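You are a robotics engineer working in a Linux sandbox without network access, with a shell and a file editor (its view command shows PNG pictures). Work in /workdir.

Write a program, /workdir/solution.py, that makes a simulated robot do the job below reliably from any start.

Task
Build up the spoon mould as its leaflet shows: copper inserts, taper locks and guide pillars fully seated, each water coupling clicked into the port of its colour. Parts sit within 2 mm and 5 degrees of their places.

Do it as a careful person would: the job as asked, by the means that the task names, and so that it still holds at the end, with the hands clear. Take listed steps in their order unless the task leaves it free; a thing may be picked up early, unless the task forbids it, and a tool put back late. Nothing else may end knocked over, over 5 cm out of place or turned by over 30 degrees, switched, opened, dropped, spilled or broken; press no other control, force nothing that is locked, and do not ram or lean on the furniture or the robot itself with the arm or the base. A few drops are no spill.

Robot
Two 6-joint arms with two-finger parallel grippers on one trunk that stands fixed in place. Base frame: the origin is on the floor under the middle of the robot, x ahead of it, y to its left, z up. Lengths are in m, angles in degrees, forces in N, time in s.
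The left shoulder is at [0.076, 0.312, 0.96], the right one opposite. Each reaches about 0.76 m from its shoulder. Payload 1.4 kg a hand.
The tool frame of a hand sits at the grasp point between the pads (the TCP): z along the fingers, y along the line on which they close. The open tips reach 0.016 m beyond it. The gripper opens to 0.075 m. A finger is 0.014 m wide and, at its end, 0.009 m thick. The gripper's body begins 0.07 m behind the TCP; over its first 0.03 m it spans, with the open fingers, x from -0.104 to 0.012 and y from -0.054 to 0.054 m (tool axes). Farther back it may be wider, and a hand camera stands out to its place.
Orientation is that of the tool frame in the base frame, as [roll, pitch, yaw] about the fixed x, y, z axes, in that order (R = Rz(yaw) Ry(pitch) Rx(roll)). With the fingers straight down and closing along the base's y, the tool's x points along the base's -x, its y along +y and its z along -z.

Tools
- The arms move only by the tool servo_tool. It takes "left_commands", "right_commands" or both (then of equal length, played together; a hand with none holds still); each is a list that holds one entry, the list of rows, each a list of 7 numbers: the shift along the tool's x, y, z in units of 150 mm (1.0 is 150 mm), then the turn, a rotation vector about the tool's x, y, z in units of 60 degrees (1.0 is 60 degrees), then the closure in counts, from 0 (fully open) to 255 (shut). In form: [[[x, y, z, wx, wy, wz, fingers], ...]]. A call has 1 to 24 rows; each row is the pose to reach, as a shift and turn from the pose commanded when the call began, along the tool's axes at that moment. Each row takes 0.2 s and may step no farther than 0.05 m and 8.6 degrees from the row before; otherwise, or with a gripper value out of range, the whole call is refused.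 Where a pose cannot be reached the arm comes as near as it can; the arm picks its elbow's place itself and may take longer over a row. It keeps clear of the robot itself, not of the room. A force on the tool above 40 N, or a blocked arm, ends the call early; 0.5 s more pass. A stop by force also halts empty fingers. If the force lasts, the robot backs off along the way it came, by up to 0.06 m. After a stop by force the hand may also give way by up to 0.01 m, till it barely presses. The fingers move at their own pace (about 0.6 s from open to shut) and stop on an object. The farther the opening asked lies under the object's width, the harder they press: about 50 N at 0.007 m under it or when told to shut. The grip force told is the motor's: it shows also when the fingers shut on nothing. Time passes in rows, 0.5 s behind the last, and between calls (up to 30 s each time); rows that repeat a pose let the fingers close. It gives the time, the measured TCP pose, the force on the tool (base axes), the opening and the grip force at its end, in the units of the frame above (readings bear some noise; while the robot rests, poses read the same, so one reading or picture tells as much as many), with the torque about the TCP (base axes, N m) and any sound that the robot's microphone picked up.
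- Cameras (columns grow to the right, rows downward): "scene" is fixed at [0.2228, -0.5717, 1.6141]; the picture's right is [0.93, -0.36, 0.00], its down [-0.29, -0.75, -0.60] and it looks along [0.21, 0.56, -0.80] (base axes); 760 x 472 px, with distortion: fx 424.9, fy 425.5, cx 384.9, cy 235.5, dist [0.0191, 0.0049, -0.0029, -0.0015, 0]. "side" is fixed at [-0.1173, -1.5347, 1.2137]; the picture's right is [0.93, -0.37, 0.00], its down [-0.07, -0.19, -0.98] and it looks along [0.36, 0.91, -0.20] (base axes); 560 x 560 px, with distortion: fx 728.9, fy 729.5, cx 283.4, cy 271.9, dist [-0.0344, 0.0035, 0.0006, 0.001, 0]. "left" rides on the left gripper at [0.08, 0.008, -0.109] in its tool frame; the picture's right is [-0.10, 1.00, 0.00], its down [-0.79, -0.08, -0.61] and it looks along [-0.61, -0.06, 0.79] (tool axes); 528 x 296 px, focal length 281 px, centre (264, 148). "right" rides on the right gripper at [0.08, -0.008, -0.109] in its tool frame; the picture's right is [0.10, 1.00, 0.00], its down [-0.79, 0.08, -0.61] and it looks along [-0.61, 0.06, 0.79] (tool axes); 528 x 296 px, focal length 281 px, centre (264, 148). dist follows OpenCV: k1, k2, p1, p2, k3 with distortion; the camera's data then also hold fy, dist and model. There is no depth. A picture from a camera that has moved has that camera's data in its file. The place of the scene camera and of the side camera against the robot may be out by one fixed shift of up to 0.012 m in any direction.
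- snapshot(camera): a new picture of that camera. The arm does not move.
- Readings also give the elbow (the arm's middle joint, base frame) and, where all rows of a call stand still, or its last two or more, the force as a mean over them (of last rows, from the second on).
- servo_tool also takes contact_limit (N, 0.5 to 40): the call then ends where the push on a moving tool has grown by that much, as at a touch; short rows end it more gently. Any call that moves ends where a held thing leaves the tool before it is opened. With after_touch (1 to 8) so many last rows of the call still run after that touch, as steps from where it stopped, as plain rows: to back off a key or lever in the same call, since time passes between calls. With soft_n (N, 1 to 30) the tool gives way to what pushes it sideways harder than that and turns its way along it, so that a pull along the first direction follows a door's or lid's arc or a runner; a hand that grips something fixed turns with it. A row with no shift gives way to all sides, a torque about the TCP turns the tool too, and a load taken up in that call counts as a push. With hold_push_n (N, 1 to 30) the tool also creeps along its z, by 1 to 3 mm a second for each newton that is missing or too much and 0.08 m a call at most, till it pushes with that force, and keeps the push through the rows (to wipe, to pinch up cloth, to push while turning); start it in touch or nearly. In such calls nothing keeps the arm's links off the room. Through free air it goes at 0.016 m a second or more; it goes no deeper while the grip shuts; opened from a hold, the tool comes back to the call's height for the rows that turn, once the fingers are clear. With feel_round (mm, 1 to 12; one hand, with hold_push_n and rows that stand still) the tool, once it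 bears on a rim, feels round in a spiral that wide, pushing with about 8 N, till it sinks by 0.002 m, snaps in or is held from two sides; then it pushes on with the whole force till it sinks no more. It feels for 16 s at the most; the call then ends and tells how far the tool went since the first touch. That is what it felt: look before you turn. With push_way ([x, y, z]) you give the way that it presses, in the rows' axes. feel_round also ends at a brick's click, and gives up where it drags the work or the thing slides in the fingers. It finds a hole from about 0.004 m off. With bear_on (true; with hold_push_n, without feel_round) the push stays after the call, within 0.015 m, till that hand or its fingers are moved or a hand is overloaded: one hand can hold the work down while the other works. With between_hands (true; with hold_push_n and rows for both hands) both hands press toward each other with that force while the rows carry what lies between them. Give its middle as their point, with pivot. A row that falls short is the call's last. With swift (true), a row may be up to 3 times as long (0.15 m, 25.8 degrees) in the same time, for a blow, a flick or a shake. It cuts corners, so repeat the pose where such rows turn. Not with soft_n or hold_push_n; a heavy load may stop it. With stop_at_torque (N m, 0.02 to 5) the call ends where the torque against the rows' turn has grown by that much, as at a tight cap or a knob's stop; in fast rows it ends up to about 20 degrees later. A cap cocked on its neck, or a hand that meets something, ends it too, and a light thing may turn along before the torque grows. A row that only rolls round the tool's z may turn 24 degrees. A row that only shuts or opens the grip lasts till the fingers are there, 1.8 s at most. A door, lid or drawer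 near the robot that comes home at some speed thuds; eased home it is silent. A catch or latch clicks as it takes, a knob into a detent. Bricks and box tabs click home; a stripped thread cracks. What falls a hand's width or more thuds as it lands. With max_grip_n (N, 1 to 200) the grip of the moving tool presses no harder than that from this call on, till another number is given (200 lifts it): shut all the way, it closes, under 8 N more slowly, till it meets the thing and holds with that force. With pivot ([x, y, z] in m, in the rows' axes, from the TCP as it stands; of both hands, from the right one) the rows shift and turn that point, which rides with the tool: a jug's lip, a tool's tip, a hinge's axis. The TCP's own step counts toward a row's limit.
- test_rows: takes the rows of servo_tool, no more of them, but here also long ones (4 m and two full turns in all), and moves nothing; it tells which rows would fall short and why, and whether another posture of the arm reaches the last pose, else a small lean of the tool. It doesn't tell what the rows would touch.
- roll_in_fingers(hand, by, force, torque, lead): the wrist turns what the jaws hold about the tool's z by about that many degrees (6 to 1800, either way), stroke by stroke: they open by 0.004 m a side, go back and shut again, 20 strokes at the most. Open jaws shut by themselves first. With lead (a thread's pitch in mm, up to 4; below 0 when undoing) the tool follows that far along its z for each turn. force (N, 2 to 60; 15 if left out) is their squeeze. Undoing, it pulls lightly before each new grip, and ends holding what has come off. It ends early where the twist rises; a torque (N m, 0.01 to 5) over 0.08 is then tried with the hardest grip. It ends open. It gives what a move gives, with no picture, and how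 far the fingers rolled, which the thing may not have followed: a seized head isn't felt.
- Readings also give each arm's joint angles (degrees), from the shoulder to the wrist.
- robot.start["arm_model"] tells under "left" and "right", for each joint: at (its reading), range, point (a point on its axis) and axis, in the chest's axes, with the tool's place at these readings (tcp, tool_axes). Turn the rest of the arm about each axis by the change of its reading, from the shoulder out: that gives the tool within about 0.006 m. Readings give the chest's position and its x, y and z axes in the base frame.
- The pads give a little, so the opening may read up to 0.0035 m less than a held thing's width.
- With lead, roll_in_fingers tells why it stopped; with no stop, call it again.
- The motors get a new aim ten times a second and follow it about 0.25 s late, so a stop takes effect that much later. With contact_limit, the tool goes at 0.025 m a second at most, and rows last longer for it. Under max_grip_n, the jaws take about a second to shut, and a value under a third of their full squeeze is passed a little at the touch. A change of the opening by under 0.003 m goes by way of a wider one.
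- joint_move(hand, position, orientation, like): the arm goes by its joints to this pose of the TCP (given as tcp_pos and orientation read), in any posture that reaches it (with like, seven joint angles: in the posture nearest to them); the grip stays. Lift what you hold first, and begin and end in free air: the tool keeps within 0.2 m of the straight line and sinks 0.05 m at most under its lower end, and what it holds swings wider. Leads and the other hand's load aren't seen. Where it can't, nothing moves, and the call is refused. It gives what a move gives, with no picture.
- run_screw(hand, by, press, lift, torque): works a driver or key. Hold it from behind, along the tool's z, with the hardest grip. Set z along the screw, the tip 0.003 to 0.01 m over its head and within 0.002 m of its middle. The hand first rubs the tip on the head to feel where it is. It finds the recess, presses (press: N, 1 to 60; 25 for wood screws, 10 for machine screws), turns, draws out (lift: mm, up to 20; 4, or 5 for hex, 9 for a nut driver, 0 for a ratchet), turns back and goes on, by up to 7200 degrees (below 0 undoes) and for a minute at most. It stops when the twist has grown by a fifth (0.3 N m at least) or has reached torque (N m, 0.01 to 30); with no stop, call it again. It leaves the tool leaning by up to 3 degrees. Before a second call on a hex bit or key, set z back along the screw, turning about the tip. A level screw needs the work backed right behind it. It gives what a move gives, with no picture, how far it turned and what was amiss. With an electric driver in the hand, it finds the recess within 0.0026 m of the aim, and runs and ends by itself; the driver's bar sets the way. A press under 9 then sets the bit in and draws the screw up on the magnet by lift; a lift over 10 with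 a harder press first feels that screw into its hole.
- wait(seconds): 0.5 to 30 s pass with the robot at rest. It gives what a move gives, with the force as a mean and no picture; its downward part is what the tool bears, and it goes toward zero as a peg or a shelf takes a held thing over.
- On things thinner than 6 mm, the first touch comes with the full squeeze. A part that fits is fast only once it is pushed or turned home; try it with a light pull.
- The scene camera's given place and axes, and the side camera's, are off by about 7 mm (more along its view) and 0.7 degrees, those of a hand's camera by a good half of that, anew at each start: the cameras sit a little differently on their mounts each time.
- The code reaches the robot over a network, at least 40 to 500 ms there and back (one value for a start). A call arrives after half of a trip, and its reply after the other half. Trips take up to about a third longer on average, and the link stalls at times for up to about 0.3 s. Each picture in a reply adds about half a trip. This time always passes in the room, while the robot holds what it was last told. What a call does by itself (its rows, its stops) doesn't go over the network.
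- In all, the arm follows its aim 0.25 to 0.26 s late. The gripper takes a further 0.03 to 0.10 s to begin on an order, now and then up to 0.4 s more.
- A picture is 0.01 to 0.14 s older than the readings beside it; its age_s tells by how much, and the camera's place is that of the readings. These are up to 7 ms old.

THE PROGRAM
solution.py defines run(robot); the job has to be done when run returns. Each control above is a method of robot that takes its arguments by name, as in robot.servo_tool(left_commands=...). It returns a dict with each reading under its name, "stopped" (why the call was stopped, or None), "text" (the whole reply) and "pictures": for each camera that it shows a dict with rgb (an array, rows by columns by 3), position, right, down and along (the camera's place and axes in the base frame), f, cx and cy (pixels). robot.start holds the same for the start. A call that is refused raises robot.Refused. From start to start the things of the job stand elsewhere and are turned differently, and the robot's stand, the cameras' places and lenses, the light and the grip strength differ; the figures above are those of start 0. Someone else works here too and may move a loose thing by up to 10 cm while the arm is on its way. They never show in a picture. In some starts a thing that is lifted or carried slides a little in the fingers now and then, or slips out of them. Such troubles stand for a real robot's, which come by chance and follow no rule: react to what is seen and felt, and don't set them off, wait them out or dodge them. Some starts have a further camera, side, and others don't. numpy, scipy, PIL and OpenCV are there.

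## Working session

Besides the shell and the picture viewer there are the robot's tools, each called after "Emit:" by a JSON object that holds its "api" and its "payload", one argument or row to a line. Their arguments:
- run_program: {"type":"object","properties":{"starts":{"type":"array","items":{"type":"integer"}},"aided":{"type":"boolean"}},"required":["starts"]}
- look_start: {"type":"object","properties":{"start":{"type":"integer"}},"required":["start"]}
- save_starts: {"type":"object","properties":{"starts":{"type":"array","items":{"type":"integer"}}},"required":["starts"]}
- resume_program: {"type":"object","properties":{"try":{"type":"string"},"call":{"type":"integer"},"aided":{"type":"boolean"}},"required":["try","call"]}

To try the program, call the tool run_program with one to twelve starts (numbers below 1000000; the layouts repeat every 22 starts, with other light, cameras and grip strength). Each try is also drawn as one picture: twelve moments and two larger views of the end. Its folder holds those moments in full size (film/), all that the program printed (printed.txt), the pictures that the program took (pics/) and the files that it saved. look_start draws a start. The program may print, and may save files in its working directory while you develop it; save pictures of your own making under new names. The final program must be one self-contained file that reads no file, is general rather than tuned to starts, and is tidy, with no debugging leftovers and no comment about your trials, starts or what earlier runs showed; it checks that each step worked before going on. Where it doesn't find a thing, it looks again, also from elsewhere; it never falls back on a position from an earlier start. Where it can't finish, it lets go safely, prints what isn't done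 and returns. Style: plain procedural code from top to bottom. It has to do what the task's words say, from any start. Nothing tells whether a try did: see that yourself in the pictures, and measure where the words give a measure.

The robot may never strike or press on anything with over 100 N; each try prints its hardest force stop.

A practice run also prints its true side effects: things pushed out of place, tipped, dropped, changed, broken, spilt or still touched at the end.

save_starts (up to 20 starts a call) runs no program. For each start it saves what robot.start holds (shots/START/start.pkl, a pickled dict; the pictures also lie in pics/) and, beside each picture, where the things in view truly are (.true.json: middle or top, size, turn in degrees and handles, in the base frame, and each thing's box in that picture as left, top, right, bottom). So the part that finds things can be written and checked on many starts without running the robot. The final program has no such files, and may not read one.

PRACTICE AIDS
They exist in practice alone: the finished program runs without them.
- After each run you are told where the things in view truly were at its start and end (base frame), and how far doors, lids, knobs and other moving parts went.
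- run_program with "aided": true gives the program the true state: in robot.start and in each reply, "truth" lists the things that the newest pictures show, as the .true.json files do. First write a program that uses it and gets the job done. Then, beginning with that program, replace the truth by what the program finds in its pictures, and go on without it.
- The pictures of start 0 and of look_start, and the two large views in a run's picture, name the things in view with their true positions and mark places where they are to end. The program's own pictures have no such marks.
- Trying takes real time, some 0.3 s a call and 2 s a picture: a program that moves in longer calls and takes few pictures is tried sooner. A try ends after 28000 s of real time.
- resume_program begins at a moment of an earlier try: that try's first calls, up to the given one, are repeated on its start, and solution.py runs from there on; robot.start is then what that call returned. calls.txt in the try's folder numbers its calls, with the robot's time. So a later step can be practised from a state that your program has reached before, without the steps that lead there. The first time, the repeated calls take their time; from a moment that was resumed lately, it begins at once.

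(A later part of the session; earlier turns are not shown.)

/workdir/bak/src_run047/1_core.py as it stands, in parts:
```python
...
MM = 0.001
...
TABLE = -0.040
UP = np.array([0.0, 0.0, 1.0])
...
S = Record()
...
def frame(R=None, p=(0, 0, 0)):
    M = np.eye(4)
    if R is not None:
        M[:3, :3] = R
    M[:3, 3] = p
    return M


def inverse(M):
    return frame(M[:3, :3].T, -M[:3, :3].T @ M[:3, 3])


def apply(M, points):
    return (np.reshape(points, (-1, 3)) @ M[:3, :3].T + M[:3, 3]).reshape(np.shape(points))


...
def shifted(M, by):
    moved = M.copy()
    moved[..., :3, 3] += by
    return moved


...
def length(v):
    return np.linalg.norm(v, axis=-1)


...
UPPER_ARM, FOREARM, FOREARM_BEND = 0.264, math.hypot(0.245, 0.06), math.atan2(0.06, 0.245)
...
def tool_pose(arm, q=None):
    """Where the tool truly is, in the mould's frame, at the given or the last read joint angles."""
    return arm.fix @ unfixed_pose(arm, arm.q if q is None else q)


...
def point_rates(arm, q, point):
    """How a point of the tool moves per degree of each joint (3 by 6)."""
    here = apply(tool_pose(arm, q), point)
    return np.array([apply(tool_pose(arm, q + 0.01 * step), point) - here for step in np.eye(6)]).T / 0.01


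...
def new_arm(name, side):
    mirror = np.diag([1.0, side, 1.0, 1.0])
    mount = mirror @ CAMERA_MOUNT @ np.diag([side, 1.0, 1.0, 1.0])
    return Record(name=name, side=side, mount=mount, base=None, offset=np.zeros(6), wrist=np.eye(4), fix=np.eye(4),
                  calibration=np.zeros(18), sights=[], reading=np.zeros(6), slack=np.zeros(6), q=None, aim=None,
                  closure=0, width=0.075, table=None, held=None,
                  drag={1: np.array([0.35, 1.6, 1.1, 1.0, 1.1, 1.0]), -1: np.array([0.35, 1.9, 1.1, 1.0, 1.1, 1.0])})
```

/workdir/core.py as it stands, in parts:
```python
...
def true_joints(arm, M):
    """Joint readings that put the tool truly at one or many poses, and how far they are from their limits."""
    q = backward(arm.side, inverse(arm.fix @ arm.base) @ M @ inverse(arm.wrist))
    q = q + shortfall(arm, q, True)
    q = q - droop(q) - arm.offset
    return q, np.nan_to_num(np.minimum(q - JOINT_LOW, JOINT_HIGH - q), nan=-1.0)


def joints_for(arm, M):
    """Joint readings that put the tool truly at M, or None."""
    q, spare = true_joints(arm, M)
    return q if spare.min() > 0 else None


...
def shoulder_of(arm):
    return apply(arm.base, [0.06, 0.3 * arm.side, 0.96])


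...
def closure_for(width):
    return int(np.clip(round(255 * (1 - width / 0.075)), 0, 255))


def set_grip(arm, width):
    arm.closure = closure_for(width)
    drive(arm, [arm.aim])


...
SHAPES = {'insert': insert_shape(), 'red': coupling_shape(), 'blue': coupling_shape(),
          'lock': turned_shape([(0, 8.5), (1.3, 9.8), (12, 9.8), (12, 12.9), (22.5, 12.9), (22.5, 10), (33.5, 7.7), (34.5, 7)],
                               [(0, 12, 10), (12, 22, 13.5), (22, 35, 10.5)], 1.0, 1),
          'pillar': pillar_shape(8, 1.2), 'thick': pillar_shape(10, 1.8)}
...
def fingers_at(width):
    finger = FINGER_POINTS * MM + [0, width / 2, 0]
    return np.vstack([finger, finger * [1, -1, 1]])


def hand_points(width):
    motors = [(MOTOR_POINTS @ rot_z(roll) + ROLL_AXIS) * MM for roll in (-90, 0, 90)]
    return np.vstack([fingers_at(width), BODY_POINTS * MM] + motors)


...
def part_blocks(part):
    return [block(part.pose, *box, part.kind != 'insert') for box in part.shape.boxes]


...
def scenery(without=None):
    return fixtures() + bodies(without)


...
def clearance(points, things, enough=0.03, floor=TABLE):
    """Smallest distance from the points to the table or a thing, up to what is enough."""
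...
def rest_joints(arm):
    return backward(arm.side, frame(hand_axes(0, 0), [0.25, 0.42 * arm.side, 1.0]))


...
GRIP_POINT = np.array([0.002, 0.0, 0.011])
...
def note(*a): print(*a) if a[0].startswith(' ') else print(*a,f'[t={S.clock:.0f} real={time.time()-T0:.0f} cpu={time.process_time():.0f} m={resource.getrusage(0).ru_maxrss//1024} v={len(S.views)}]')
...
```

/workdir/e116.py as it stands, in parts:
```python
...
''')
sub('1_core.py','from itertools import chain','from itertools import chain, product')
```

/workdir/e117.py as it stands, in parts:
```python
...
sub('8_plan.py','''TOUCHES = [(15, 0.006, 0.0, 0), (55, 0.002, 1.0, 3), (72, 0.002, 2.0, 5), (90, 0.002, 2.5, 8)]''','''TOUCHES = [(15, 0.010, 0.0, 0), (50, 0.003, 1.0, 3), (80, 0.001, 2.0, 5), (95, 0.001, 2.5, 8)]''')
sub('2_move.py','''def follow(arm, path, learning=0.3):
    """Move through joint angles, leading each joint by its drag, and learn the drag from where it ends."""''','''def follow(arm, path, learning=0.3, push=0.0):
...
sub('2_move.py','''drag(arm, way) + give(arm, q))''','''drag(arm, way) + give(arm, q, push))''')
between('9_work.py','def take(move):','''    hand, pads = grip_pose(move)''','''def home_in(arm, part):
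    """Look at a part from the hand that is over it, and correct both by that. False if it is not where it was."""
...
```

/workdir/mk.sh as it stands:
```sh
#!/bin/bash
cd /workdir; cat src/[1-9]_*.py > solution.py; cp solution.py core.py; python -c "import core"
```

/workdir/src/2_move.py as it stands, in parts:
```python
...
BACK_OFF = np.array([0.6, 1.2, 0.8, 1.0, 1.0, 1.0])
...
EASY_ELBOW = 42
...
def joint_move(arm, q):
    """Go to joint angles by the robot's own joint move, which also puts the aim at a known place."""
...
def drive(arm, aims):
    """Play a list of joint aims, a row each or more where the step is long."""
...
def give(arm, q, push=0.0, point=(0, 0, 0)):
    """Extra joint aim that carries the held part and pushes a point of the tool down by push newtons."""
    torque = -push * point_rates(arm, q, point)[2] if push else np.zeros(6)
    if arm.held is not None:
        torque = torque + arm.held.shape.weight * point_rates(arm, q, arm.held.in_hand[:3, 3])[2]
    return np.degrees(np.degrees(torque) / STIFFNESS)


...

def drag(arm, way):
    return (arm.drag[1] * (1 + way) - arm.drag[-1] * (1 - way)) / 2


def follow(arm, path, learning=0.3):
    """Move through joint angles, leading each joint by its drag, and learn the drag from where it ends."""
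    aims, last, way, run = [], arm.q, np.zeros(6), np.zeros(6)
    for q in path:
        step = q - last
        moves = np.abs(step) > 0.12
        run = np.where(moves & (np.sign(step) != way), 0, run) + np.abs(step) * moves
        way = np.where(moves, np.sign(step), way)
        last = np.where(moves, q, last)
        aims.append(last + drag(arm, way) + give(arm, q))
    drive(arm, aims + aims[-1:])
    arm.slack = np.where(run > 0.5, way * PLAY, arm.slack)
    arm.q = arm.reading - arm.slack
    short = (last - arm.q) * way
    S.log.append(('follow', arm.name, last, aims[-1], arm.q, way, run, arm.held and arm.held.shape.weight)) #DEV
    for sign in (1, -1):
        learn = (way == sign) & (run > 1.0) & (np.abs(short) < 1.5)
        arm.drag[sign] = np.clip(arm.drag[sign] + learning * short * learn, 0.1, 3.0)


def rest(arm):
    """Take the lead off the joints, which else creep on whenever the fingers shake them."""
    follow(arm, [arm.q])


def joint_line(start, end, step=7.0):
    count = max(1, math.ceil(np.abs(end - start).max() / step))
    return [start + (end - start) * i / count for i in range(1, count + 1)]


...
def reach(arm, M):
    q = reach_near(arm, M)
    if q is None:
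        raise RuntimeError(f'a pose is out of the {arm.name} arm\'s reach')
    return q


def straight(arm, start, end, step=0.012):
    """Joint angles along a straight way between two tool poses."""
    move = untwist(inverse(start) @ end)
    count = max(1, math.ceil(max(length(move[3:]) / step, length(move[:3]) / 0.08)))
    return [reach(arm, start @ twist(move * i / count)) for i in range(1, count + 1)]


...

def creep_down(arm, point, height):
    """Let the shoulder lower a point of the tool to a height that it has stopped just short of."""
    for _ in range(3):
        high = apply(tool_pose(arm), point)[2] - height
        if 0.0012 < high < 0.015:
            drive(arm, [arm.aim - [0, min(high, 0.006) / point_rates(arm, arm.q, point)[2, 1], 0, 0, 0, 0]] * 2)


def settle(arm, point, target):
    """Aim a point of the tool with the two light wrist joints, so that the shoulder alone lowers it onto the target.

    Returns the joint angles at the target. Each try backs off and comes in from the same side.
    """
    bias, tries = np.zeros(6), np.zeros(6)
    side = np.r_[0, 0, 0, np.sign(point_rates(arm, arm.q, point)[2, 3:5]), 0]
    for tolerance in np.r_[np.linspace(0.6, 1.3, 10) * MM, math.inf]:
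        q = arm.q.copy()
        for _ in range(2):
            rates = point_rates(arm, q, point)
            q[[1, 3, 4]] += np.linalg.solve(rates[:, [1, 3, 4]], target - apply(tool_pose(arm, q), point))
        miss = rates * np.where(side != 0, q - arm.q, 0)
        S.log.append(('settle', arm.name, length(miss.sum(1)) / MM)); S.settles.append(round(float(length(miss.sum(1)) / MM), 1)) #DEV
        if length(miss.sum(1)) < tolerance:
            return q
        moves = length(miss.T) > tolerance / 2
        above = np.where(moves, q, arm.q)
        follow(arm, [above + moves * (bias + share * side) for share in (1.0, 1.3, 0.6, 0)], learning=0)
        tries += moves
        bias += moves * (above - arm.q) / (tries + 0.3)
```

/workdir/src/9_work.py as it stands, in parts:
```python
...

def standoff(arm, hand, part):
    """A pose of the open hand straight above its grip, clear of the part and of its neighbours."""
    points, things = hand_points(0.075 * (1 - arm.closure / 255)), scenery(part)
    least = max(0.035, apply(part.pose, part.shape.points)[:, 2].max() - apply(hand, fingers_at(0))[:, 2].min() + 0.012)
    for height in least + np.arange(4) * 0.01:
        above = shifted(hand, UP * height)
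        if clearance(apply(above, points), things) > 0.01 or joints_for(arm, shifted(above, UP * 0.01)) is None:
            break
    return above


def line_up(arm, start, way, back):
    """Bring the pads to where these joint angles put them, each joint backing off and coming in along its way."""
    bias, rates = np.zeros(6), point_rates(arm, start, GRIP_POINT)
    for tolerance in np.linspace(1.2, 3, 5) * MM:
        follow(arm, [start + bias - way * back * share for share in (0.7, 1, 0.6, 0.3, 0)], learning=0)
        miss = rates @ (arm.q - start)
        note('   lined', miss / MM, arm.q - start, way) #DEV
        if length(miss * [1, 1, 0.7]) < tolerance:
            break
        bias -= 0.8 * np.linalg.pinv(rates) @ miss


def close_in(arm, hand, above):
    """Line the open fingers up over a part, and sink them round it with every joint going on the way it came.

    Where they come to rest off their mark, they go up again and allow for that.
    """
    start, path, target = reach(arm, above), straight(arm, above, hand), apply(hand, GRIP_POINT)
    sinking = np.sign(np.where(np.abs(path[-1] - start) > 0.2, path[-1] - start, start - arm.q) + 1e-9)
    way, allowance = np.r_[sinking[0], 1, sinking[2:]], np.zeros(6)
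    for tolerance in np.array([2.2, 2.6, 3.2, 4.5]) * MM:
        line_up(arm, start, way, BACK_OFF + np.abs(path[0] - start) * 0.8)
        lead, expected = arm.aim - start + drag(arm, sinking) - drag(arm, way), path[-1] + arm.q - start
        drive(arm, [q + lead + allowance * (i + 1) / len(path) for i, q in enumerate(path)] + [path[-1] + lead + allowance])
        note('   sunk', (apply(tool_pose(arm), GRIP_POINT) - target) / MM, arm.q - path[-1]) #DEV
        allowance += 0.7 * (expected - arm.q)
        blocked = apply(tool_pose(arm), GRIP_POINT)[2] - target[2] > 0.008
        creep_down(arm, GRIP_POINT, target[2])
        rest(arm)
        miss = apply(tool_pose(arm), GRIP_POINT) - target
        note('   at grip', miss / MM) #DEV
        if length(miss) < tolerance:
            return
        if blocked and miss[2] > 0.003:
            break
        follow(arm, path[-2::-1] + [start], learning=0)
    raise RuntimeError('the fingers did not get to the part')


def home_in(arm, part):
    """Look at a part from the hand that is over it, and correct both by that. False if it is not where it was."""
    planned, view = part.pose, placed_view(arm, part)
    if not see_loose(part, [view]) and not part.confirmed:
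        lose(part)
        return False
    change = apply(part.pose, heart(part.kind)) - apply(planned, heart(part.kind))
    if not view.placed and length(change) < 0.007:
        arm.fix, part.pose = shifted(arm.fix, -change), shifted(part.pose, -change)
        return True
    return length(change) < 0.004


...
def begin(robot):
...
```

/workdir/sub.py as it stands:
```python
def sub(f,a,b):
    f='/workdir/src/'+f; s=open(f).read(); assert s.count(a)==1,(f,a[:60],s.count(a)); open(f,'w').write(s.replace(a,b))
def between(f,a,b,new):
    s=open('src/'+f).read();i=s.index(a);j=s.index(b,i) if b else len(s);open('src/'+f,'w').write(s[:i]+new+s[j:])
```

```bash
cd /workdir && cat sub.py && grep -n "drag(" src/*.py | cut -c1-170 && grep -n "S.heard" src/*.py | cut -c1-150 && cat > e120.py <<'E'
from sub import *
sub('1_core.py',"drag={1: np.array([0.35, 1.6, 1.1, 1.0, 1.1, 1.0]), -1: np.array([0.35, 1.9, 1.1, 1.0, 1.1, 1.0])})",
 "drag={1: np.array([0.35, 1.6, 0.9, 1.3, 1.2, 0.9]), -1: np.array([0.35, 2.1, 1.3, 1.3, 1.2, 0.9])})")
sub('2_move.py','''def drag(arm, way):
    return (arm.drag[1] * (1 + way) - arm.drag[-1] * (1 - way)) / 2


def follow(arm, path, learning=0.3):''','''def burden(q):
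    """Each joint's drag as a share of its usual one: the shoulder's grows with the reach."""
    out = np.sin(np.radians(np.cumsum(q[1:4])) - [0, FOREARM_BEND, 0]) @ [UPPER_ARM, FOREARM, 0.15]
    return np.array([1, 0.42 + 1.3 * abs(out), 1, 1, 1, 1])


def drag(arm, way, q):
    return burden(q) * (arm.drag[1] * (1 + way) - arm.drag[-1] * (1 - way)) / 2


def follow(arm, path, learning=0.2):''')
sub('2_move.py',"aims.append(last + drag(arm, way) + give(arm, q))","aims.append(last + drag(arm, way, q) + give(arm, q))")
sub('2_move.py',"short = (last - arm.q) * way\n","short = (last - arm.q) * way / burden(last)\n")
sub('2_move.py',"learn = (way == sign) & (run > 1.0) & (np.abs(short) < 1.5)","learn = (way == sign) & (run > 1.0) & (np.abs(short) < 1.5) & (last[2] > EASY_ELBOW)")
between('2_move.py','def creep_down','def settle','''def creep_down(arm, point, height):
    """Let the shoulder lower a point of the tool to a height that it has stopped just short of. Returns how far it is still short."""
    for _ in range(3):
        high = apply(tool_pose(arm), point)[2] - height
        if 0.0012 < high < 0.015:
            drive(arm, [arm.aim - [0, min(high, 0.006) / point_rates(arm, arm.q, point)[2, 1], 0, 0, 0, 0]] * 2)
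    return apply(tool_pose(arm), point)[2] - height


''')
between('9_work.py','def line_up','def home_in','''def line_up(arm, start, way, back):
    """Bring the pads to where these joint angles put them, each joint backing off and coming in along its way."""
    bias, rates = np.zeros(6), point_rates(arm, start, GRIP_POINT)
    for count, tolerance in enumerate(np.linspace(1.2, 3, 5) * MM):
        follow(arm, [start + bias - way * back * share for share in (0.7, 1, 1, 0.7, 0.45, 0.2, 0)], learning=0)
        miss = rates @ (arm.q - start)
        note('   lined', miss / MM, arm.q - start, way) #DEV
        if length(miss * [1, 1, 0.5]) < tolerance:
            break
        bias -= np.linalg.pinv(rates) @ miss / (count + 1.4)


def close_in(arm, hand, above):
    """Line the open fingers up over a part, and sink them round it with every joint going on the way it came.

    Where they come to rest off their mark, they go up again and allow for that.
    """
    start, path, target = reach(arm, above), straight(arm, above, hand, 0.008), apply(hand, GRIP_POINT)
    sinking = np.sign(np.where(np.abs(path[-1] - start) > 0.2, path[-1] - start, start - arm.q) + 1e-9)
    way, allowance, stalls = np.r_[sinking[0], 1, sinking[2:]], np.zeros(6), 0
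    for count, tolerance in enumerate(np.array([2.2, 2.6, 3.2, 4.0, 5.0]) * MM):
        line_up(arm, start, way, BACK_OFF + np.abs(path[0] - start))
        lead, expected = arm.aim - start + drag(arm, sinking, start) - drag(arm, way, start), path[-1] + arm.q - start
        drive(arm, [q + lead + allowance * (i + 1) / len(path) for i, q in enumerate(path)] + [path[-1] + lead + allowance])
        note('   sunk', (apply(tool_pose(arm), GRIP_POINT) - target) / MM, arm.q - path[-1]) #DEV
        allowance += (expected - arm.q) / (count + 1.5)
        short = creep_down(arm, GRIP_POINT, target[2])
        rest(arm)
        miss = apply(tool_pose(arm), GRIP_POINT) - target
        note('   at grip', miss / MM) #DEV
        on_table = target[2] < TABLE + 0.016 and 0.0012 < short < 0.006
        if length(miss[:2] if on_table else miss) < tolerance:
            return
        stalls += short > 0.006
        if stalls == 2:
            break
        follow(arm, path[-2::-1] + [start], learning=0)
    raise RuntimeError('the fingers did not get to the part')


''')
E
cp -r src bak/src_pre120 && python e120.py && ./mk.sh && python chk.py
cat > exp.py <<'E'
begin(S.robot)
for a in S.arms: a.base=inverse(frame(None,[.575,.05,.78]))
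arm=S.arms[0]
joint_move(arm,rest_joints(arm))
for q0 in ([25,55,37,25,86,-3],[25,52,45,15,110,10],[25,48,55,20,86,-3]):
    q0=np.array(q0,float)
    for rep in range(5):
        t=S.clock
        follow(arm,joint_line(arm.q,q0-[0,8,0,0,0,0])+[q0]);joint_move(arm,arm.aim)
        above=tool_pose(arm,q0);hand=shifted(above,-UP*.035)
        try: close_in(arm,hand,above)
        except RuntimeError as e: print(e)
        print('DONE',q0,round(S.clock-t))
        if arm.aim is None: joint_move(arm,arm.reading)
print(arm.drag)
E
```

```text
def sub(f,a,b):
    f='/workdir/src/'+f; s=open(f).read(); assert s.count(a)==1,(f,a[:60],s.count(a)); open(f,'w').write(s.replace(a,b))
def between(f,a,b,new):
    s=open('src/'+f).read();i=s.index(a);j=s.index(b,i) if b else len(s);open('src/'+f,'w').write(s[:i]+new+s[j:])
src/2_move.py:83:def drag(arm, way):
src/2_move.py:96:        aims.append(last + drag(arm, way) + give(arm, q))
src/9_work.py:93:        lead, expected = arm.aim - start + drag(arm, sinking) - drag(arm, way), path[-1] + arm.q - start
src/2_move.py:28:    S.heard += ' '.join(line for line in reply['text'].splitlines() if line.startswith('heard'))
src/9_work.py:274:    S.heard = ''
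src/9_work.py:284:            if 'snap' in S.heard if coupling else short < 0.0015:
src/9_work.py:287:    if depth > 0.004 and 'snap' not in S.heard:
src/9_work.py:314:        silent = coupling and 'snap' not in S.heard
src/9_work.py:451:            part.seated, place.part, S.heard = False, None, 'snap'
src/9_work.py:466:    S.heard, S.trouble, S.failures, S.caution = '', False, [], 0.045
unused local eye finger_outline
unused local k true_parts
unused local None run
unused {'restore', 'sys', 'true_parts'}
```

Emit:
{"api": "resume_program", "payload": {
  "try": "047_start260",
  "call": 1
}}

```text
start 260: the program ran to its end; ended at 438 s after 232 calls; force stops 0; side effects: none; picture: runs/049_start260/film.png
truly, at the start (base frame, m): cavity insert middle [0.484, 0.281, 0.752], turned -8.0 degrees; cavity insert middle [0.42, -0.006, 0.752], turned -53.0 degrees; cavity insert middle [0.409, -0.155, 0.752], turned -154.0 degrees; cavity insert middle [0.42, -0.085, 0.752], turned 6.0 degrees; guide pillar middle [0.526, -0.296, 0.778], turned -5.0 degrees; guide pillar middle [0.622, -0.138, 0.778], turned 171.0 degrees; guide pillar middle [0.691, 0.007, 0.778], turned -87.0 degrees; thick guide pillar middle [0.489, -0.216, 0.778], turned -76.0 degrees; taper lock middle [0.79, 0.302, 0.757], turned -151.0 degrees; taper lock middle [0.497, 0.344, 0.757], turned 39.0 degrees; blue water coupling middle [0.408, 0.285, 0.763], turned -110.0 degrees; red water coupling middle [0.476, 0.181, 0.763], turned 33.0 degrees; blue hose plug middle [0.396, -0.388, 0.747], turned 180.0 degrees; yellow hose plug middle [0.436, -0.388, 0.747], turned 180.0 degrees; blue hose plug middle [0.476, -0.388, 0.747], turned 180.0 degrees; yellow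 hose plug middle [0.516, -0.388, 0.747], turned 180.0 degrees
truly, at the end (base frame, m): cavity insert middle [0.484, 0.281, 0.752], turned -8.0 degrees; cavity insert middle [0.42, -0.006, 0.752], turned -53.0 degrees; cavity insert middle [0.409, -0.155, 0.752], turned -154.0 degrees; cavity insert middle [0.42, -0.085, 0.752], turned 6.0 degrees; guide pillar middle [0.526, -0.296, 0.778], turned -5.0 degrees; guide pillar middle [0.622, -0.138, 0.778], turned 171.0 degrees; guide pillar middle [0.691, 0.007, 0.778], turned -87.0 degrees; thick guide pillar middle [0.489, -0.216, 0.778], turned -76.0 degrees; taper lock middle [0.79, 0.302, 0.757], turned -151.0 degrees; taper lock middle [0.497, 0.344, 0.757], turned 39.0 degrees; blue water coupling middle [0.408, 0.285, 0.763], turned -110.0 degrees; red water coupling middle [0.476, 0.181, 0.763], turned 33.0 degrees; mould leaflet middle [0.815, 0.049, 0.873], turned -90.0 degrees; blue hose plug middle [0.396, -0.388, 0.747], turned 180.0 degrees; yellow hose plug middle [0.436, -0.388, 0.747], turned 180.0 degrees; blue hose plug middle [0.476, -0.388, 0.747], turned 180.0 degrees

{1: array([0.3, 1.2, 0.6, 1.3, 1.2, 0.8]), -1: array([0.3, 2.1, 1.6, 1.2, 1.3, 0.9])}
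END [t=438 real=376 cpu=3 m=97 v=0]
```

```bash
cd /workdir && cut -c1-75 runs/049_start260/log.txt | tr -s ' '
```

```text
 lined [-2.3 -0.5 -6.1] [ 0.1 -0.1 0.9 -0. -0.1 -0.1] [-1. 1. 1. -1. 
 lined [ 1.4 -1.1 -9.7] [ 0.1 1.2 -0.6 0.1 0.1 -0.2] [-1. 1. 1. -1. 
 lined [ 3. -1.9 -31. ] [ 0. 3. -0.3 -0.3 -0.2 -0.3] [-1. 1. 1. -
 lined [-0.7 -1.1 3.4] [ 0.1 -0.2 -0.1 0.1 -0.2 -0.2] [-1. 1. 1. -1. 
 sunk [-0.6 1. 13.7] [-0. -1.1 -0.5 0.8 0. -0.4]
 at grip [ 0.7 0.3 13.5]
 lined [-1.9 -2.5 -7.9] [ 0.2 0.2 0.8 -0.3 -0.2 -0.2] [-1. 1. 1. -1. 
 lined [ 0.3 -0.8 6.3] [-0. -0.3 -0.4 -0. -0.3 -0.3] [-1. 1. 1. -1. 
 lined [-0.5 0.7 -9.7] [ 0. 0.6 0.3 0.2 0.2 -0.4] [-1. 1. 1. -1. 
 lined [ 0.5 0.8 -2.6] [-0.1 0.2 0.1 -0.1 -0.1 -0.3] [-1. 1. 1. -1. 
 sunk [ 0.7 1.5 -3.5] [-0.1 0.2 0.3 -0.3 0.1 -0.3]
 at grip [-0.6 2. -8.1]
 lined [ -3.5 -1.2 -18.9] [ 0.2 0.4 2. -0.4 -0.1 -0.2] [-1. 1. 1. -
 lined [-0.7 -0.2 0.7] [ 0. -0.6 1.1 -0.7 -0.2 -0.2] [-1. 1. 1. -1. 
 sunk [ 2.9 -1.2 3.3] [-0. 0.4 -0.8 -0.4 -0.1 -0.3]
 at grip [ 2.9 -0.9 2. ]
 lined [ -2.3 -1.1 -24.3] [ 0.1 0.9 2. -0.6 -0.3 -0.3] [-1. 1. 1. -
 lined [-0.8 -1.1 16.1] [ 0.1 -1.6 0.6 -0.7 -0.3 -0.2] [-1. 1. 1. -1. 
 lined [-0.3 1.5 6.7] [-0.1 -0.9 0.6 -0.3 -0.1 -0.5] [-1. 1. 1. -1. 
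 lined [-0.1 -0.6 1.8] [ 0.1 -0.3 0.3 -0.4 -0.1 -0.4] [-1. 1. 1. -1. 
 sunk [-0.6 1. -2.4] [-0. -0.5 1.5 -1.1 -0.1 -0.5]
 at grip [-0.7 0.9 -3.1]
DONE [25. 55. 37. 25. 86. -3.] 68
 lined [ -1.6 0.7 -19.4] [ 0. 0.6 1.9 -0.5 0. -0.4] [ 1. 1. 1. -
 lined [0.8 1.7 8.4] [-0.2 -1. 0.7 -0.7 -0.2 -0.4] [ 1. 1. 1. -1. 1.
 lined [-0. 1.7 -6.8] [-0.2 0.2 0.6 -0.1 -0.2 -0.3] [ 1. 1. 1. -1. 
 lined [ 2.3 -0. 2.9] [-0.1 0.5 -1.2 0.2 -0.1 0. ] [ 1. 1. 1. -1. 
 lined [ 0.9 -0.1 5.8] [-0.1 -0. -0.9 0.3 -0.3 -0.1] [ 1. 1. 1. -1. 
 sunk [2.2 0. 8.3] [-0.1 -0.1 -1. 0.2 -0. -0.3]
 at grip [ 0.7 -0.1 1.9]
DONE [25. 55. 37. 25. 86. -3.] 23
 lined [ -1.2 2. -20. ] [-0.1 0.8 1.4 -0.1 -0.2 -0.3] [ 1. 1. 1. -
 lined [0.9 1. 8.5] [-0.1 -1.1 1.1 -1.2 -0.2 -0.2] [ 1. 1. 1. -1. 1.
 lined [-0.3 1.8 0.7] [-0.2 -0.9 1.6 -1. -0.2 -0.4] [ 1. 1. 1. -1. 
 sunk [1.7 0.5 9.1] [-0.1 -0.3 -0.9 0.4 0. -0.4]
 at grip [ 1.3 -0.1 4.1]
 lined [ 0.4 2.7 -8. ] [-0.2 0.2 0.8 -0.2 0.1 -0.1] [ 1. 1. 1. -1. 
 lined [ -0.1 2.4 -10.2] [-0.2 0. 1.5 -0.7 -0.1 -0.1] [ 1. 1. 1. -
 lined [ 1.2 0.6 -11.3] [-0.1 1. 0.1 -0.1 -0.2 -0.2] [ 1. 1. 1. -
 lined [-2.4 0.1 3.7] [ 0.1 -1.1 1.4 -0.5 -0.2 -0.2] [ 1. 1. 1. -1. 
 lined [-0.7 -0.3 7.6] [ 0. -1.3 1.6 -1.2 -0. -0.1] [ 1. 1. 1. -1. 
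 sunk [-1. -0. 4.] [ 0.1 -0.9 1.3 -1. 0.1 -0.3]
 at grip [-0.9 -0.2 1.8]
DONE [25. 55. 37. 25. 86. -3.] 38
 lined [-2.4 -1.1 -6.4] [ 0.3 0.1 0.6 0.2 0.3 -0.3] [-1. 1. 1. -1. 
 lined [-0.7 -0.5 1.1] [ 0.1 -0.1 -0.1 0.2 0.1 -0.3] [-1. 1. 1. -1. 
 sunk [-0.1 -0.9 7.7] [ 0.1 -0.3 -0.8 0.6 -0. -0.4]
 at grip [-0.6 -1.2 -0.1]
DONE [25. 55. 37. 25. 86. -3.] 13
 lined [ -3.4 -2.8 -10.6] [ 0.3 0.5 0.3 0.6 -0.2 -0. ] [-1. 1. 1. -
 lined [0.2 0.4 0.7] [-0. -0.1 0.1 -0.1 -0. -0.2] [-1. 1. 1. -1. 1.
 sunk [2.7 1.4 5.8] [-0.1 0. -0.8 0.1 0.2 -0.3]
 at grip [2.9 1.9 1.8]
 lined [ -1.5 -2.4 -14.9] [ 0.2 1.1 0.2 0.3 -0.1 -0.2] [-1. 1. 1. -
 lined [-1.8 -1.6 2.6] [ 0.2 -0. -0.6 0.8 0.1 0.1] [-1. 1. 1. -1. 
 lined [-0.1 0.4 1. ] [-0. -0.2 0.2 -0.1 0. -0.2] [-1. 1. 1. -1. 
 sunk [0.2 1.8 5.3] [-0.1 -0.7 0.5 -0.3 0. -0.4]
 at grip [0.3 2.2 3.5]
 lined [ -2.3 -1.4 -15.9] [ 0.1 0.4 1.7 -0.5 -0.2 -0.1] [-1. 1. 1. -
 lined [-0.5 -0.7 0.3] [ 0.1 0.1 -0.4 0.4 0. -0.3] [-1. 1. 1. -1. 
 sunk [-1.6 0.3 2.4] [ 0.1 -0.6 0.5 0. 0.1 -0.3]
 at grip [-0.6 0. 3.4]
 lined [-0.3 -0.9 -2.4] [ 0.1 0.5 -0.7 0.6 0.2 -0.2] [-1. 1. 1. -1. 
 lined [-2.5 0.1 -7.1] [ 0.1 0.4 -0.3 1.1 -0.1 -0.4] [-1. 1. 1. -1. 
 lined [ 0. -0.6 4. ] [ 0.1 -0.2 -0.3 0. 0.3 -0. ] [-1. 1. 1. -1. 
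 lined [ 2.9 -1.9 -26.1] [ 0. 3.2 -1.9 0.9 -0.2 -0.3] [-1. 1. 1. -
 lined [ -0.6 -1.1 -34.3] [ 0.1 2.2 1.4 -0.4 0.1 -0.3] [-1. 1. 1. -
 sunk [-1.5 0.1 4. ] [ 0.1 -0.5 0.1 0.5 0.2 -0.4]
 at grip [-0.5 0.2 4. ]
 lined [-1.5 -2.5 -9.4] [ 0.3 0.9 -0.4 0.6 0.3 -0.2] [-1. 1. 1. -1. 
 lined [-1. 1. -5.1] [-0.1 0.2 0.3 0.3 -0.5 -0.3] [-1. 1. 1. -1. 
 lined [ -0.5 0.8 -12.1] [-0. 0.3 1.3 -0.5 -0. -0.1] [-1. 1. 1. -
 lined [ 0.9 0. 12.4] [ 0. -0.7 -0.5 -0.1 0.1 -0.2] [-1. 1. 1. -1. 
 lined [-0.6 -0.6 2.9] [ 0.1 0.4 -1.4 1.2 -0.1 -0.3] [-1. 1. 1. -1. 
 sunk [ 0.6 -0.3 -5.2] [ 0.1 0.6 -0.3 0.1 0.2 -0.3]
 at grip [ 0.5 -0.3 -6.4]
the fingers did not get to the part
DONE [25. 55. 37. 25. 86. -3.] 86
 lined [ 0. -2.7 -2.5] [ 0.2 0.8 -1.2 0.8 0.1 -0.1] [-1. 1. 1. -1. 
 lined [-1.6 0.7 1.1] [ 0.1 -0.4 0.5 0.1 0.3 -0.2] [-1. 1. 1. -1. 
 lined [ 0.3 -0.1 -5.8] [ 0. 0.4 0.3 -0.2 0. -0.4] [-1. 1. 1. -1. 
 lined [ 0.3 -0.7 -3. ] [ 0.1 0.5 -0.5 0.3 0.3 -0.1] [-1. 1. 1. -1. 
 sunk [-1.1 0.8 1. ] [ 0. -0.5 0.6 -0.2 -0. -0.5]
 at grip [-1.2 0.8 -0. ]
DONE [ 25. 52. 45. 15. 110. 10.] 17
 lined [-2.7 -2.1 -8.2] [ 0.2 0.1 0.7 0.2 -0.2 -0.3] [-1. 1. 1. -1. 
 lined [-0.9 -0.4 3. ] [ 0.1 -0.6 0.7 -0.5 0.1 -0.3] [-1. 1. 1. -1. 
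 lined [-1. 0.7 -3.5] [-0.1 -0.1 0.6 0. -0.4 -0.3] [-1. 1. 1. -1. 
 lined [0.8 0.2 5.5] [-0.1 -0.6 0.6 -0.9 -0.4 -0.5] [-1. 1. 1. -1. 1.
 lined [1.1 0.1 3.7] [-0.1 -0.2 -0.1 -0.4 -0.3 -0.2] [-1. 1. 1. -1. 1.
 sunk [1.8 0.7 2.4] [-0.1 0.2 -0.7 0.2 -0.1 -0.3]
 at grip [2. 1.5 1.4]
 lined [-2.7 -0.3 -4.6] [ 0. -0.7 1.9 -0.7 -0.5 -0.5] [-1. 1. 1. -1. 
 lined [ 1.2 -1.9 1.6] [ 0.1 0.4 -0.7 0. -0.2 -0.3] [-1. 1. 1. -1. 
 lined [ 0.2 -1.6 -1. ] [ 0. 0.2 -0.3 0.1 -0.3 -0.1] [-1. 1. 1. -1. 
 sunk [-0.2 -0.1 0.3] [ 0. -0.1 0.2 -0.2 0. -0.2]
 at grip [-0.1 -0.2 -0.9]
DONE [ 25. 52. 45. 15. 110. 10.] 35
 lined [-1.2 -1.2 -1.9] [ 0.1 -0. 0.2 0.1 -0.1 -0.6] [-1. 1. 1. -1. 
 lined [-1.3 -0.8 -3.9] [ 0.2 0.4 -0.5 0.9 0.2 -0.3] [-1. 1. 1. -1. 
 lined [-0.3 -0.2 4.1] [-0. -0.3 -0.2 0.1 -0.2 -0.2] [-1. 1. 1. -1. 
 sunk [-0.2 -0. 2.3] [-0. -0.2 0. 0. -0.2 -0.4]
 at grip [-0.4 -0. -1.5]
DONE [ 25. 52. 45. 15. 110. 10.] 15
 lined [ 0. 2.4 -4.1] [-0.2 0.1 0.2 0.2 0.1 -0. ] [ 1. 1. 1. -1. 
 lined [ 0.7 0.2 -0.6] [-0.1 0.2 -0.4 0.2 -0.3 -0.2] [ 1. 1. 1. -1. 
 sunk [0.7 0. 3.1] [-0.1 0.1 -0.9 0.8 -0.2 -0.3]
 at grip [ 0.5 -0.2 -0.1]
DONE [ 25. 52. 45. 15. 110. 10.] 14
 lined [-0.8 0.4 -0.4] [-0. -0.2 0.2 0.1 -0.3 -0.5] [ 1. 1. 1. -1. 
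 sunk [ 0. 0.6 -0.3] [ 0. 0.3 -0.8 0.8 0.1 -0.6]
 at grip [-0. 0.5 -2.5]
 lined [-0.1 0.5 -0.9] [-0.1 -0.1 0.2 0. -0.4 -0.2] [ 1. 1. 1. -1. 
 sunk [-2. 1. -0.8] [-0.1 -0.4 0.5 0.4 -0.4 -0.3]
 at grip [-2. 1. -2.1]
 lined [-0.2 1.7 0.9] [-0.2 -0.4 0.5 -0.2 -0.4 -0.5] [ 1. 1. 1. -1. 
 lined [-0.1 1.3 -0.7] [-0.2 -0.3 0.6 -0.2 -0.4 -0.2] [ 1. 1. 1. -1. 
 sunk [ 0.7 -0.5 1.4] [-0. 0.2 -0.7 0.5 -0.2 -0.3]
 at grip [ 0.2 -0.3 -4.4]
 lined [-1.8 1.1 -4.3] [-0. -0.5 1.4 -0.5 -0. -0.3] [ 1. 1. 1. -1. 
 lined [1. 0.3 2.3] [-0.1 0. -0.4 0.1 -0.3 -0.1] [ 1. 1. 1. -1. 1.
 sunk [ 0.9 -0. -2.1] [-0. 0.3 -0.1 -0.2 -0.1 -0.3]
 at grip [ 1. -0.1 -3.2]
DONE [ 25. 52. 45. 15. 110. 10.] 38
 lined [-0.1 -3.2 5.3] [ 0.3 0.1 -1.3 0.9 0.3 0. ] [-1. 1. 1. -1. 
 lined [-1.1 1.1 -1.1] [-0.1 -0.1 0.2 0.3 -0. 0.1] [-1. 1. 1. -1. 
 lined [-0.7 0.5 2.2] [-0. -0.1 -0.4 0.7 -0. 0. ] [-1. 1. 1. -1. 
 sunk [0.3 0. 3.3] [-0. -0.1 -0.6 0.6 -0. 0. ]
 at grip [-0.7 -0.4 -4.2]
 lined [-1.2 -1.9 2. ] [ 0.2 0.1 -0.7 0.8 0.1 0.1] [-1. 1. 1. -1. 
 lined [-0.4 -1.2 0.4] [ 0.2 0.1 -0.3 0.2 0.4 0.2] [-1. 1. 1. -1. 
 sunk [-0.4 0. -1.5] [ 0.1 0.1 -0.1 0.2 0.4 0.3]
 at grip [-1. -0. -2.3]
DONE [25. 48. 55. 20. 86. -3.] 25
 lined [-1.4 -3.5 6. ] [ 0.3 -0.5 -0.1 0.1 -0.1 0.2] [-1. 1. 1. -1. 
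 lined [-0.6 0.4 -0.4] [-0.1 0.1 -0.2 0.4 -0.4 0. ] [-1. 1. 1. -1. 
 sunk [-0.4 0.6 -0.4] [-0.1 -0. 0. 0.2 -0.4 0. ]
 at grip [-0.4 0.6 -0.4]
DONE [25. 48. 55. 20. 86. -3.] 11
 lined [-1.4 -1.7 2.4] [ 0.2 -0.3 0.1 0.1 0. 0.1] [-1. 1. 1. -1. 
 lined [-1.3 -1.4 0.3] [ 0.2 -0. -0.1 0.3 0.1 0. ] [-1. 1. 1. -1. 
 lined [-0.3 0.6 1. ] [-0. -0.1 -0.1 0.2 0. 0. ] [-1. 1. 1. -1. 
 sunk [0.7 0.1 4.5] [-0. -0.3 -0.3 0.2 0. 0.1]
 at grip [-0.4 0.5 -1.8]
DONE [25. 48. 55. 20. 86. -3.] 15
 lined [-0. 1.1 8.6] [-0.1 -0.7 -0.3 0.5 0. 0.1] [ 1. 1. 1. -1. 
 lined [1.1 0.8 1.9] [-0.1 0.2 -0.7 0.5 0.1 -0. ] [ 1. 1. 1. -1. -1.
 lined [1.2 0.8 0.1] [-0.1 0.3 -0.6 0.4 -0.1 -0. ] [ 1. 1. 1. -1. -1.
 sunk [ 0. 0. -3.3] [-0. 0.3 -0. -0. -0.1 0.1]
 at grip [-0.5 0.4 -4. ]
 lined [0.3 2.1 7.9] [-0.1 -0.8 0. 0.2 0.3 0.1] [ 1. 1. 1. -1. -1.
 lined [-0.1 1.1 -0.3] [-0.1 -0.2 0.5 -0.3 0. 0.1] [ 1. 1. 1. -1. 
 sunk [ 2.1 -1. 4.8] [-0. 0.4 -1.7 1.2 -0.1 0.1]
 at grip [ 1. -0.7 -0.5]
DONE [25. 48. 55. 20. 86. -3.] 25
 lined [1.9 1.8 9.5] [-0.3 -0.5 -0.8 0.5 -0.1 0.1] [ 1. 1. 1. -1. 1.
 lined [-0.6 -0.5 1. ] [ 0. -0.2 0.1 0. -0.1 0.1] [ 1. 1. 1. -1. 
 sunk [-0.5 -1.6 2.7] [ 0.1 -0.1 -0.5 0.5 -0.1 0.3]
 at grip [-0.9 -1.3 -1. ]
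DONE [25. 48. 55. 20. 86. -3.] 12
{1: array([0.3, 1.2, 0.6, 1.3, 1.2, 0.8]), -1: array([0.3, 2.1, 1.6, 1.2, 1
END [t=438 real=376 cpu=3 m=97 v=0]
```

```bash
cd /workdir && cat > e121.py <<'E'
from sub import *
between('9_work.py','def standoff','def line_up','''def standoff(arm, hand, part):
    """A pose of the open hand above its grip, clear of the part and of its neighbours, and drawn in if the elbow needs that."""
    points, things = hand_points(0.075 * (1 - arm.closure / 255)), scenery(part)
    least = max(0.035, apply(part.pose, part.shape.points)[:, 2].max() - apply(hand, fingers_at(0))[:, 2].min() + 0.012)
    for height in least + np.arange(4) * 0.01:
        above = shifted(hand, UP * height)
        if clearance(apply(above, points), things) > 0.01 or joints_for(arm, shifted(above, UP * 0.01)) is None:
            break
    ahead, things = np.cross(hand[:3, 1], UP), things + part_blocks(part)
    inward = ahead * np.sign(ahead @ (shoulder_of(arm) - hand[:3, 3]))
    enough = clearance(apply(hand, points), things, 0.004) - 0.001
    for draw in np.arange(0.003, 0.025, 0.003):
        way = np.vstack([apply(hand, points) + (UP * height + inward * draw) * share for share in (0.15, 0.3, 0.5, 0.75, 1)])
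        if true_joints(arm, above)[0][2] > EASY_ELBOW + 6 or clearance(way, things) < enough:
            break
        above = shifted(hand, UP * height + inward * draw)
    return above


''')
sub('9_work.py',"short = creep_down(arm, GRIP_POINT, target[2])","short = creep_down(arm, GRIP_POINT, target[2] + MM)")
sub('9_work.py',"0.0012 < short < 0.006","0.0012 < short < 0.005")
sub('9_work.py',"stalls += short > 0.006","stalls += short > 0.005")
E
python e121.py && ./mk.sh && cat > exp.py <<'E'
begin(S.robot)
S.base=inverse(frame(None,[.575,.05,.78]));S.leaflet=None
for a in S.arms: a.base=S.base
arm=S.arms[0];arm.closure=closure_for(.035)
joint_move(arm,rest_joints(arm))
for q0 in ([25,53.3,48,15.6,86,-3],[25,56,41,13,90,0],[25,58,36,12,100,0]):
    q0=np.array(q0,float)
    for rep in range(4):
        t=S.clock
        hand=tool_pose(arm,q0);part=Record(kind='pillar',shape=SHAPES['pillar'],pose=frame(p=apply(hand,GRIP_POINT)-UP*.054))
        above=standoff(arm,hand,part);q=reach(arm,above);print((above-hand)[:3,3]/MM,q)
        follow(arm,joint_line(arm.q,q-[0,8,0,0,0,0])+[q]);joint_move(arm,arm.aim)
        try: close_in(arm,hand,above)
        except RuntimeError as e: print(e)
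        print('DONE',q0,round(S.clock-t))
        if arm.aim is None: joint_move(arm,arm.reading)
print(arm.drag)
E
```

```text
(no output)
```

Emit:
{"api": "resume_program", "payload": {
  "try": "047_start260",
  "call": 1
}}

```text
start 260: the program ran to its end; ended at 492 s after 259 calls; force stops 0; side effects: none; picture: runs/050_start260/film.png
truly, at the start (base frame, m): cavity insert middle [0.484, 0.281, 0.752], turned -8.0 degrees; cavity insert middle [0.42, -0.006, 0.752], turned -53.0 degrees; cavity insert middle [0.409, -0.155, 0.752], turned -154.0 degrees; cavity insert middle [0.42, -0.085, 0.752], turned 6.0 degrees; guide pillar middle [0.526, -0.296, 0.778], turned -5.0 degrees; guide pillar middle [0.622, -0.138, 0.778], turned 171.0 degrees; guide pillar middle [0.691, 0.007, 0.778], turned -87.0 degrees; thick guide pillar middle [0.489, -0.216, 0.778], turned -76.0 degrees; taper lock middle [0.79, 0.302, 0.757], turned -151.0 degrees; taper lock middle [0.497, 0.344, 0.757], turned 39.0 degrees; blue water coupling middle [0.408, 0.285, 0.763], turned -110.0 degrees; red water coupling middle [0.476, 0.181, 0.763], turned 33.0 degrees; blue hose plug middle [0.396, -0.388, 0.747], turned 180.0 degrees; yellow hose plug middle [0.436, -0.388, 0.747], turned 180.0 degrees; blue hose plug middle [0.476, -0.388, 0.747], turned 180.0 degrees; yellow hose plug middle [0.516, -0.388, 0.747], turned 180.0 degrees
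truly, at the end (base frame, m): cavity insert middle [0.484, 0.281, 0.752], turned -8.0 degrees; cavity insert middle [0.42, -0.006, 0.752], turned -53.0 degrees; cavity insert middle [0.409, -0.155, 0.752], turned -154.0 degrees; cavity insert middle [0.42, -0.085, 0.752], turned 6.0 degrees; guide pillar middle [0.526, -0.296, 0.778], turned -5.0 degrees; guide pillar middle [0.622, -0.138, 0.778], turned 171.0 degrees; guide pillar middle [0.691, 0.007, 0.778], turned -87.0 degrees; thick guide pillar middle [0.489, -0.216, 0.778], turned -76.0 degrees; taper lock middle [0.79, 0.302, 0.757], turned -151.0 degrees; taper lock middle [0.497, 0.344, 0.757], turned 39.0 degrees; blue water coupling middle [0.408, 0.285, 0.763], turned -110.0 degrees; red water coupling middle [0.476, 0.181, 0.763], turned 33.0 degrees; blue hose plug middle [0.396, -0.388, 0.747], turned 180.0 degrees; mould leaflet middle [0.815, 0.049, 0.873], turned -90.0 degrees; yellow hose plug middle [0.436, -0.388, 0.747], turned 180.0 degrees; blue hose plug middle [0.476, -0.388, 0.747], turned 180.0 degrees

{1: array([0.4, 0.9, 0.6, 1. , 1.2, 0.8]), -1: array([0.3, 2.1, 1.1, 1.2, 1.1, 0.9])}
END [t=492 real=428 cpu=4 m=97 v=0]
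```

```bash
cd /workdir && cat runs/050_start260/log.txt | tr -s ' ' | sed 's/\] \[.*//; s/^ lined \[/L/; s/^ sunk \[/S/; s/^ at grip \[/G/' | tr '\n' '|' | sed 's/DONE[^|]*|/&\n/g'
```

```text
[-15.6 9. 40.9|L 0. -0.9 -0.1|S 0.3 1.3 -0.9|G1.2 0.9 1.4]|DONE [25. 53.3 48. 15.6 86. -3. ] 11|
[-15.6 9. 40.9|L-0.2 0. 1.6|S-0.4 2. -3.1|G-0.2 1.8 -2.8]|L-0.8 -0.8 2.3|L-2.1 -0.3 -1.4|L-1.1 -0.7 0.4|S1.6 1.6 7.1|G 1.2 1.2 -6.2]|L-1.3 -2.2 1.9|L-1.5 -1.3 -0.3|L-1.2 1.8 -2.7|L0.7 0.3 2.5|S 0.1 3.9 -1.5|G0.9 3.3 1.1]|L-1.4 -1.6 -0.1|L 2.5 -2.4 5.2|L-4. 0.2 -1.2|L-1.5 1.2 -2.6|S-0.2 4.5 -0.7|G0.8 4. 2.3]|L-3. -0.7 -0.3|L 0.4 -1.9 3.4|L 0. 1.5 -1.6|S1.4 3.7 1.7|G 0.8 3.9 -1.3]|DONE [25. 53.3 48. 15.6 86. -3. ] 62|
[-15.6 9. 40.9|L0.5 3. 4. |L0.5 0.6 0.5|S-1.8 0.4 -2.3|G-0.9 0. 0.2]|DONE [25. 53.3 48. 15.6 86. -3. ] 11|
[-15.6 9. 40.9|L-2. -2. 2.6|L 1.3 -1.6 4.9|L-2.6 0.8 -1.4|L-1.7 1.7 -0.6|S0.5 3.2 0.8|G1.8 2.6 3.8]|L-3.1 -2. 2. |L-0.7 -1.2 0.9|S-1.2 1.3 0.1|G-1.9 1.4 -2.8]|L-3. -2. 2.8|L-0.4 -0.6 2.8|S0.1 1.9 2.4|G4.2 0.2 4. ]|L-0.2 -3.4 7. |L-3.6 0.3 -2.8|L-1.8 0. -0.2|S-1.2 2.5 -2. |G0.2 1.8 1.1]|DONE [25. 53.3 48. 15.6 86. -3. ] 49|
[-21.8 10.1 40.5|L0.3 3.1 5.6|L0.1 1.5 5.9|L 0. 1. -1.5|S 1.3 -0.1 0.3|G 1.5 -0.2 0.2]|DONE [25. 56. 41. 13. 90. 0.] 13|
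[-21.8 10.1 40.5|L0.1 3.7 4. |L0.5 1.6 1.4|L-0.2 0.8 -0.3|S 1. -1.1 2.2|G 2.5 -3.6 4.6]|L0.8 3.6 5.6|L-0.4 0.4 -0.4|S-3.2 1.2 -4.1|G-2.9 1.1 -2.7]|L-1.6 3.6 1.4|L0.4 1.1 4.1|L-0.4 -0.2 1.9|S-2.3 0.1 -2.1|G-3.3 0.6 -8.5]|L-0.8 2.2 3.1|L0.7 1. 3.5|L1.8 1.1 3.1|L 0.7 0.7 -0.1|S-1.8 0.9 -0.9|G-2. 1.5 -7.7]|L-0.9 5.1 7.1|L 0.9 -1.1 2.8|L 1.9 -1.2 -1.7|L-1. 0.4 -0.8|S-1. -0.2 -1.7|G-1.2 0. -3.9]|DONE [25. 56. 41. 13. 90. 0.] 66|
[-21.8 10.1 40.5|L-1.5 -3.3 5.2|L-2.2 1.3 3.6|L-3.2 1.2 -3.6|L-0.1 0.8 -1.1|S1.6 0.4 1.8|G 1.8 0.3 -0.5]|DONE [25. 56. 41. 13. 90. 0.] 16|
[-21.8 10.1 40.5|L1.2 2.3 8.5|L-2.4 2.3 -0.1|L0.1 0.9 1.5|S-1.7 1.1 -2.1|G-1. 0.7 1.3]|DONE [25. 56. 41. 13. 90. 0.] 13|
[-23.1 6.4 40.7|L-4.2 -0.2 2.9|L 2.1 -2.4 5.9|L0.5 0.7 2.6|S 1.1 -0.8 5.4|G 2.8 -1.3 2.2]|L 0.2 -1.1 9.5|L-0. -1.2 3. |L-0.5 -1.4 4.5|L-2.6 0.5 -3.2|L-3. 1.4 -4.4|S-3.7 2.2 -1.9|G-3.5 2.3 -4.1]|L-1.3 -1.1 8.3|L-2.2 -0.1 -2.1|L-0.4 -0.8 4. |L-1. 0.1 1.2|S 3.2 -0.8 0.8|G 3.9 -1.1 3.4]|L-3. -1. 14.1|L-0.9 -0.4 -3.9|L-0.5 -0.6 -0.2|S-2. 1.8 -1.6|G-2.7 2.1 -8.1]|L-0.8 -0.7 9.2|L 2.2 -2.1 7.3|L-4.5 0.4 -2. |L-1. 0. 1.8|S-1.2 1.3 -4.5|G -1.1 1.7 -10.2]|the fingers did not get to the part|DONE [ 25. 58. 36. 12. 100. 0.] 74|
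[-23.1 6.4 40.7|L-4.3 0.1 4.8|L 1.6 -0.9 3.2|L1.8 0. 4.5|L 1.1 -2.2 7.3|L-1.4 1. -2. |S-0. 0.7 -1.6|G-0.4 0.9 -8.6]|L-0.8 -2.8 15. |L-1.7 -0.1 0.9|L-1.3 1.6 -5.1|L-0.6 1.9 -4. |L-1.8 0.9 -3. |S-1.5 0.3 0.5|G -2.7 1.4 -18.4]|L-1.3 -1.8 9. |L-0.8 -2.1 1.7|L-0.7 0.9 1.6|S-0.6 -0. 3.1|G 0.4 0.6 -4.5]|L-0.9 -1.9 6.8|L-2.1 1. -1.2|L-0. -1.3 4.2|L-1.3 0.8 -1.1|S-2.2 1.7 -1.5|G-1.4 1.4 0.4]|DONE [ 25. 58. 36. 12. 100. 0.] 62|
[-23.1 6.4 40.7|L-3. 0.8 7. |L-0.4 -1.9 3.9|L 1.3 -2. 1.1|L-0.9 -1. 1.7|S 0.1 -1.3 -1.1|G 0.8 -1.5 1.8]|L-0.7 -0.7 8.3|L-3. -1.1 1.2|L 0.9 -2.3 2.5|L-2.1 0.5 -1.9|S-2.5 1.2 -0.5|G -3.4 1.7 -18.6]|L-1.2 -1.2 8.8|L-1.5 -0.5 -0.1|S-1.3 -1.3 4.7|G 0.3 -1.6 0. ]|DONE [ 25. 58. 36. 12. 100. 0.] 41|
[-23.1 6.4 40.7|L-0.9 -1.6 9.3|L-0.8 0.4 0.4|S-2.5 0.2 2.1|G-2.3 0.2 -3.8]|L-3.5 -2.5 8.4|L0.7 0.1 6.9|L 0.3 -0.4 2.4|S 0.3 1.5 -5.4|G 0.7 1.4 -10.5]|L 0.4 -2.9 10.8|L-0.9 -0.9 4.5|L-0.4 -0.8 -1.2|S 4.7 -2.8 4.1|G 5. -1.9 -2.9]|L-0.2 -2.4 10.6|L 0.9 -1.1 5.4|L-2.8 2.2 -1.5|L-0.8 0.8 -2.7|S 3.7 -2.1 4.3|G 4.8 -1.3 -3.6]|L-2.5 -1.2 8.6|L-1.3 -0.8 2.2|L-0.7 -0.8 -0.4|S-0.1 -0.5 4.2|G 4.7 -2. -4.7]|the fingers did not get to the part|DONE [ 25. 58. 36. 12. 100. 0.] 70|
{1: array([0.4, 0.9, 0.6, 1. , 1.2, 0.8]), -1: array([0.3, 2.1, 1.1, 1.2, 1.1, 0.9])}|END [t=492 real=428 cpu=4 m=97 v=0]|
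```

```bash
cd /workdir && cat > exp.py <<'E'
begin(S.robot)
S.base=inverse(frame(None,[.575,.05,.78]));S.leaflet=None
for a in S.arms: a.base=S.base
arm=S.arms[0];arm.closure=closure_for(.035)
joint_move(arm,rest_joints(arm))
P=lambda:apply(tool_pose(arm),GRIP_POINT)/MM
for q0 in ([25,58,37,12,100,0],[25,53.3,48,15.6,86,-3]):
    q0=np.array(q0,float)
    hand=tool_pose(arm,q0);part=Record(kind='pillar',shape=SHAPES['pillar'],pose=frame(p=apply(hand,GRIP_POINT)-UP*.054))
    above=standoff(arm,hand,part);q=reach(arm,above);path=straight(arm,above,hand,.008)
    follow(arm,joint_line(arm.q,q-[0,8,0,0,0,0])+[q]);joint_move(arm,arm.aim)
    for variant in 'ABCD':
        for rep in range(4):
            arm.closure=closure_for(.035)
            follow(arm,path[::-1]+[q,q]+path,learning=0)
            a=P();qa=arm.q.copy();lead=arm.aim-arm.q
            if variant=='A': rest(arm)
            if variant=='B': drive(arm,[qa+lead*s for s in (.85,.65,.45,.25,.1,0)])
            if variant=='C': drive(arm,[qa+lead*s for s in (.85,.7,.55,.5)])
            b=P();qb=arm.q.copy()
            set_grip(arm,0.016)
            print(variant,lead[1:4],'rest',b-a,(qb-qa)[1:4],'shut',P()-b,(arm.q-qb)[1:4])
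        follow(arm,path[::-1]+[q],learning=0);joint_move(arm,arm.aim)
E
```

```text
(no output)
```

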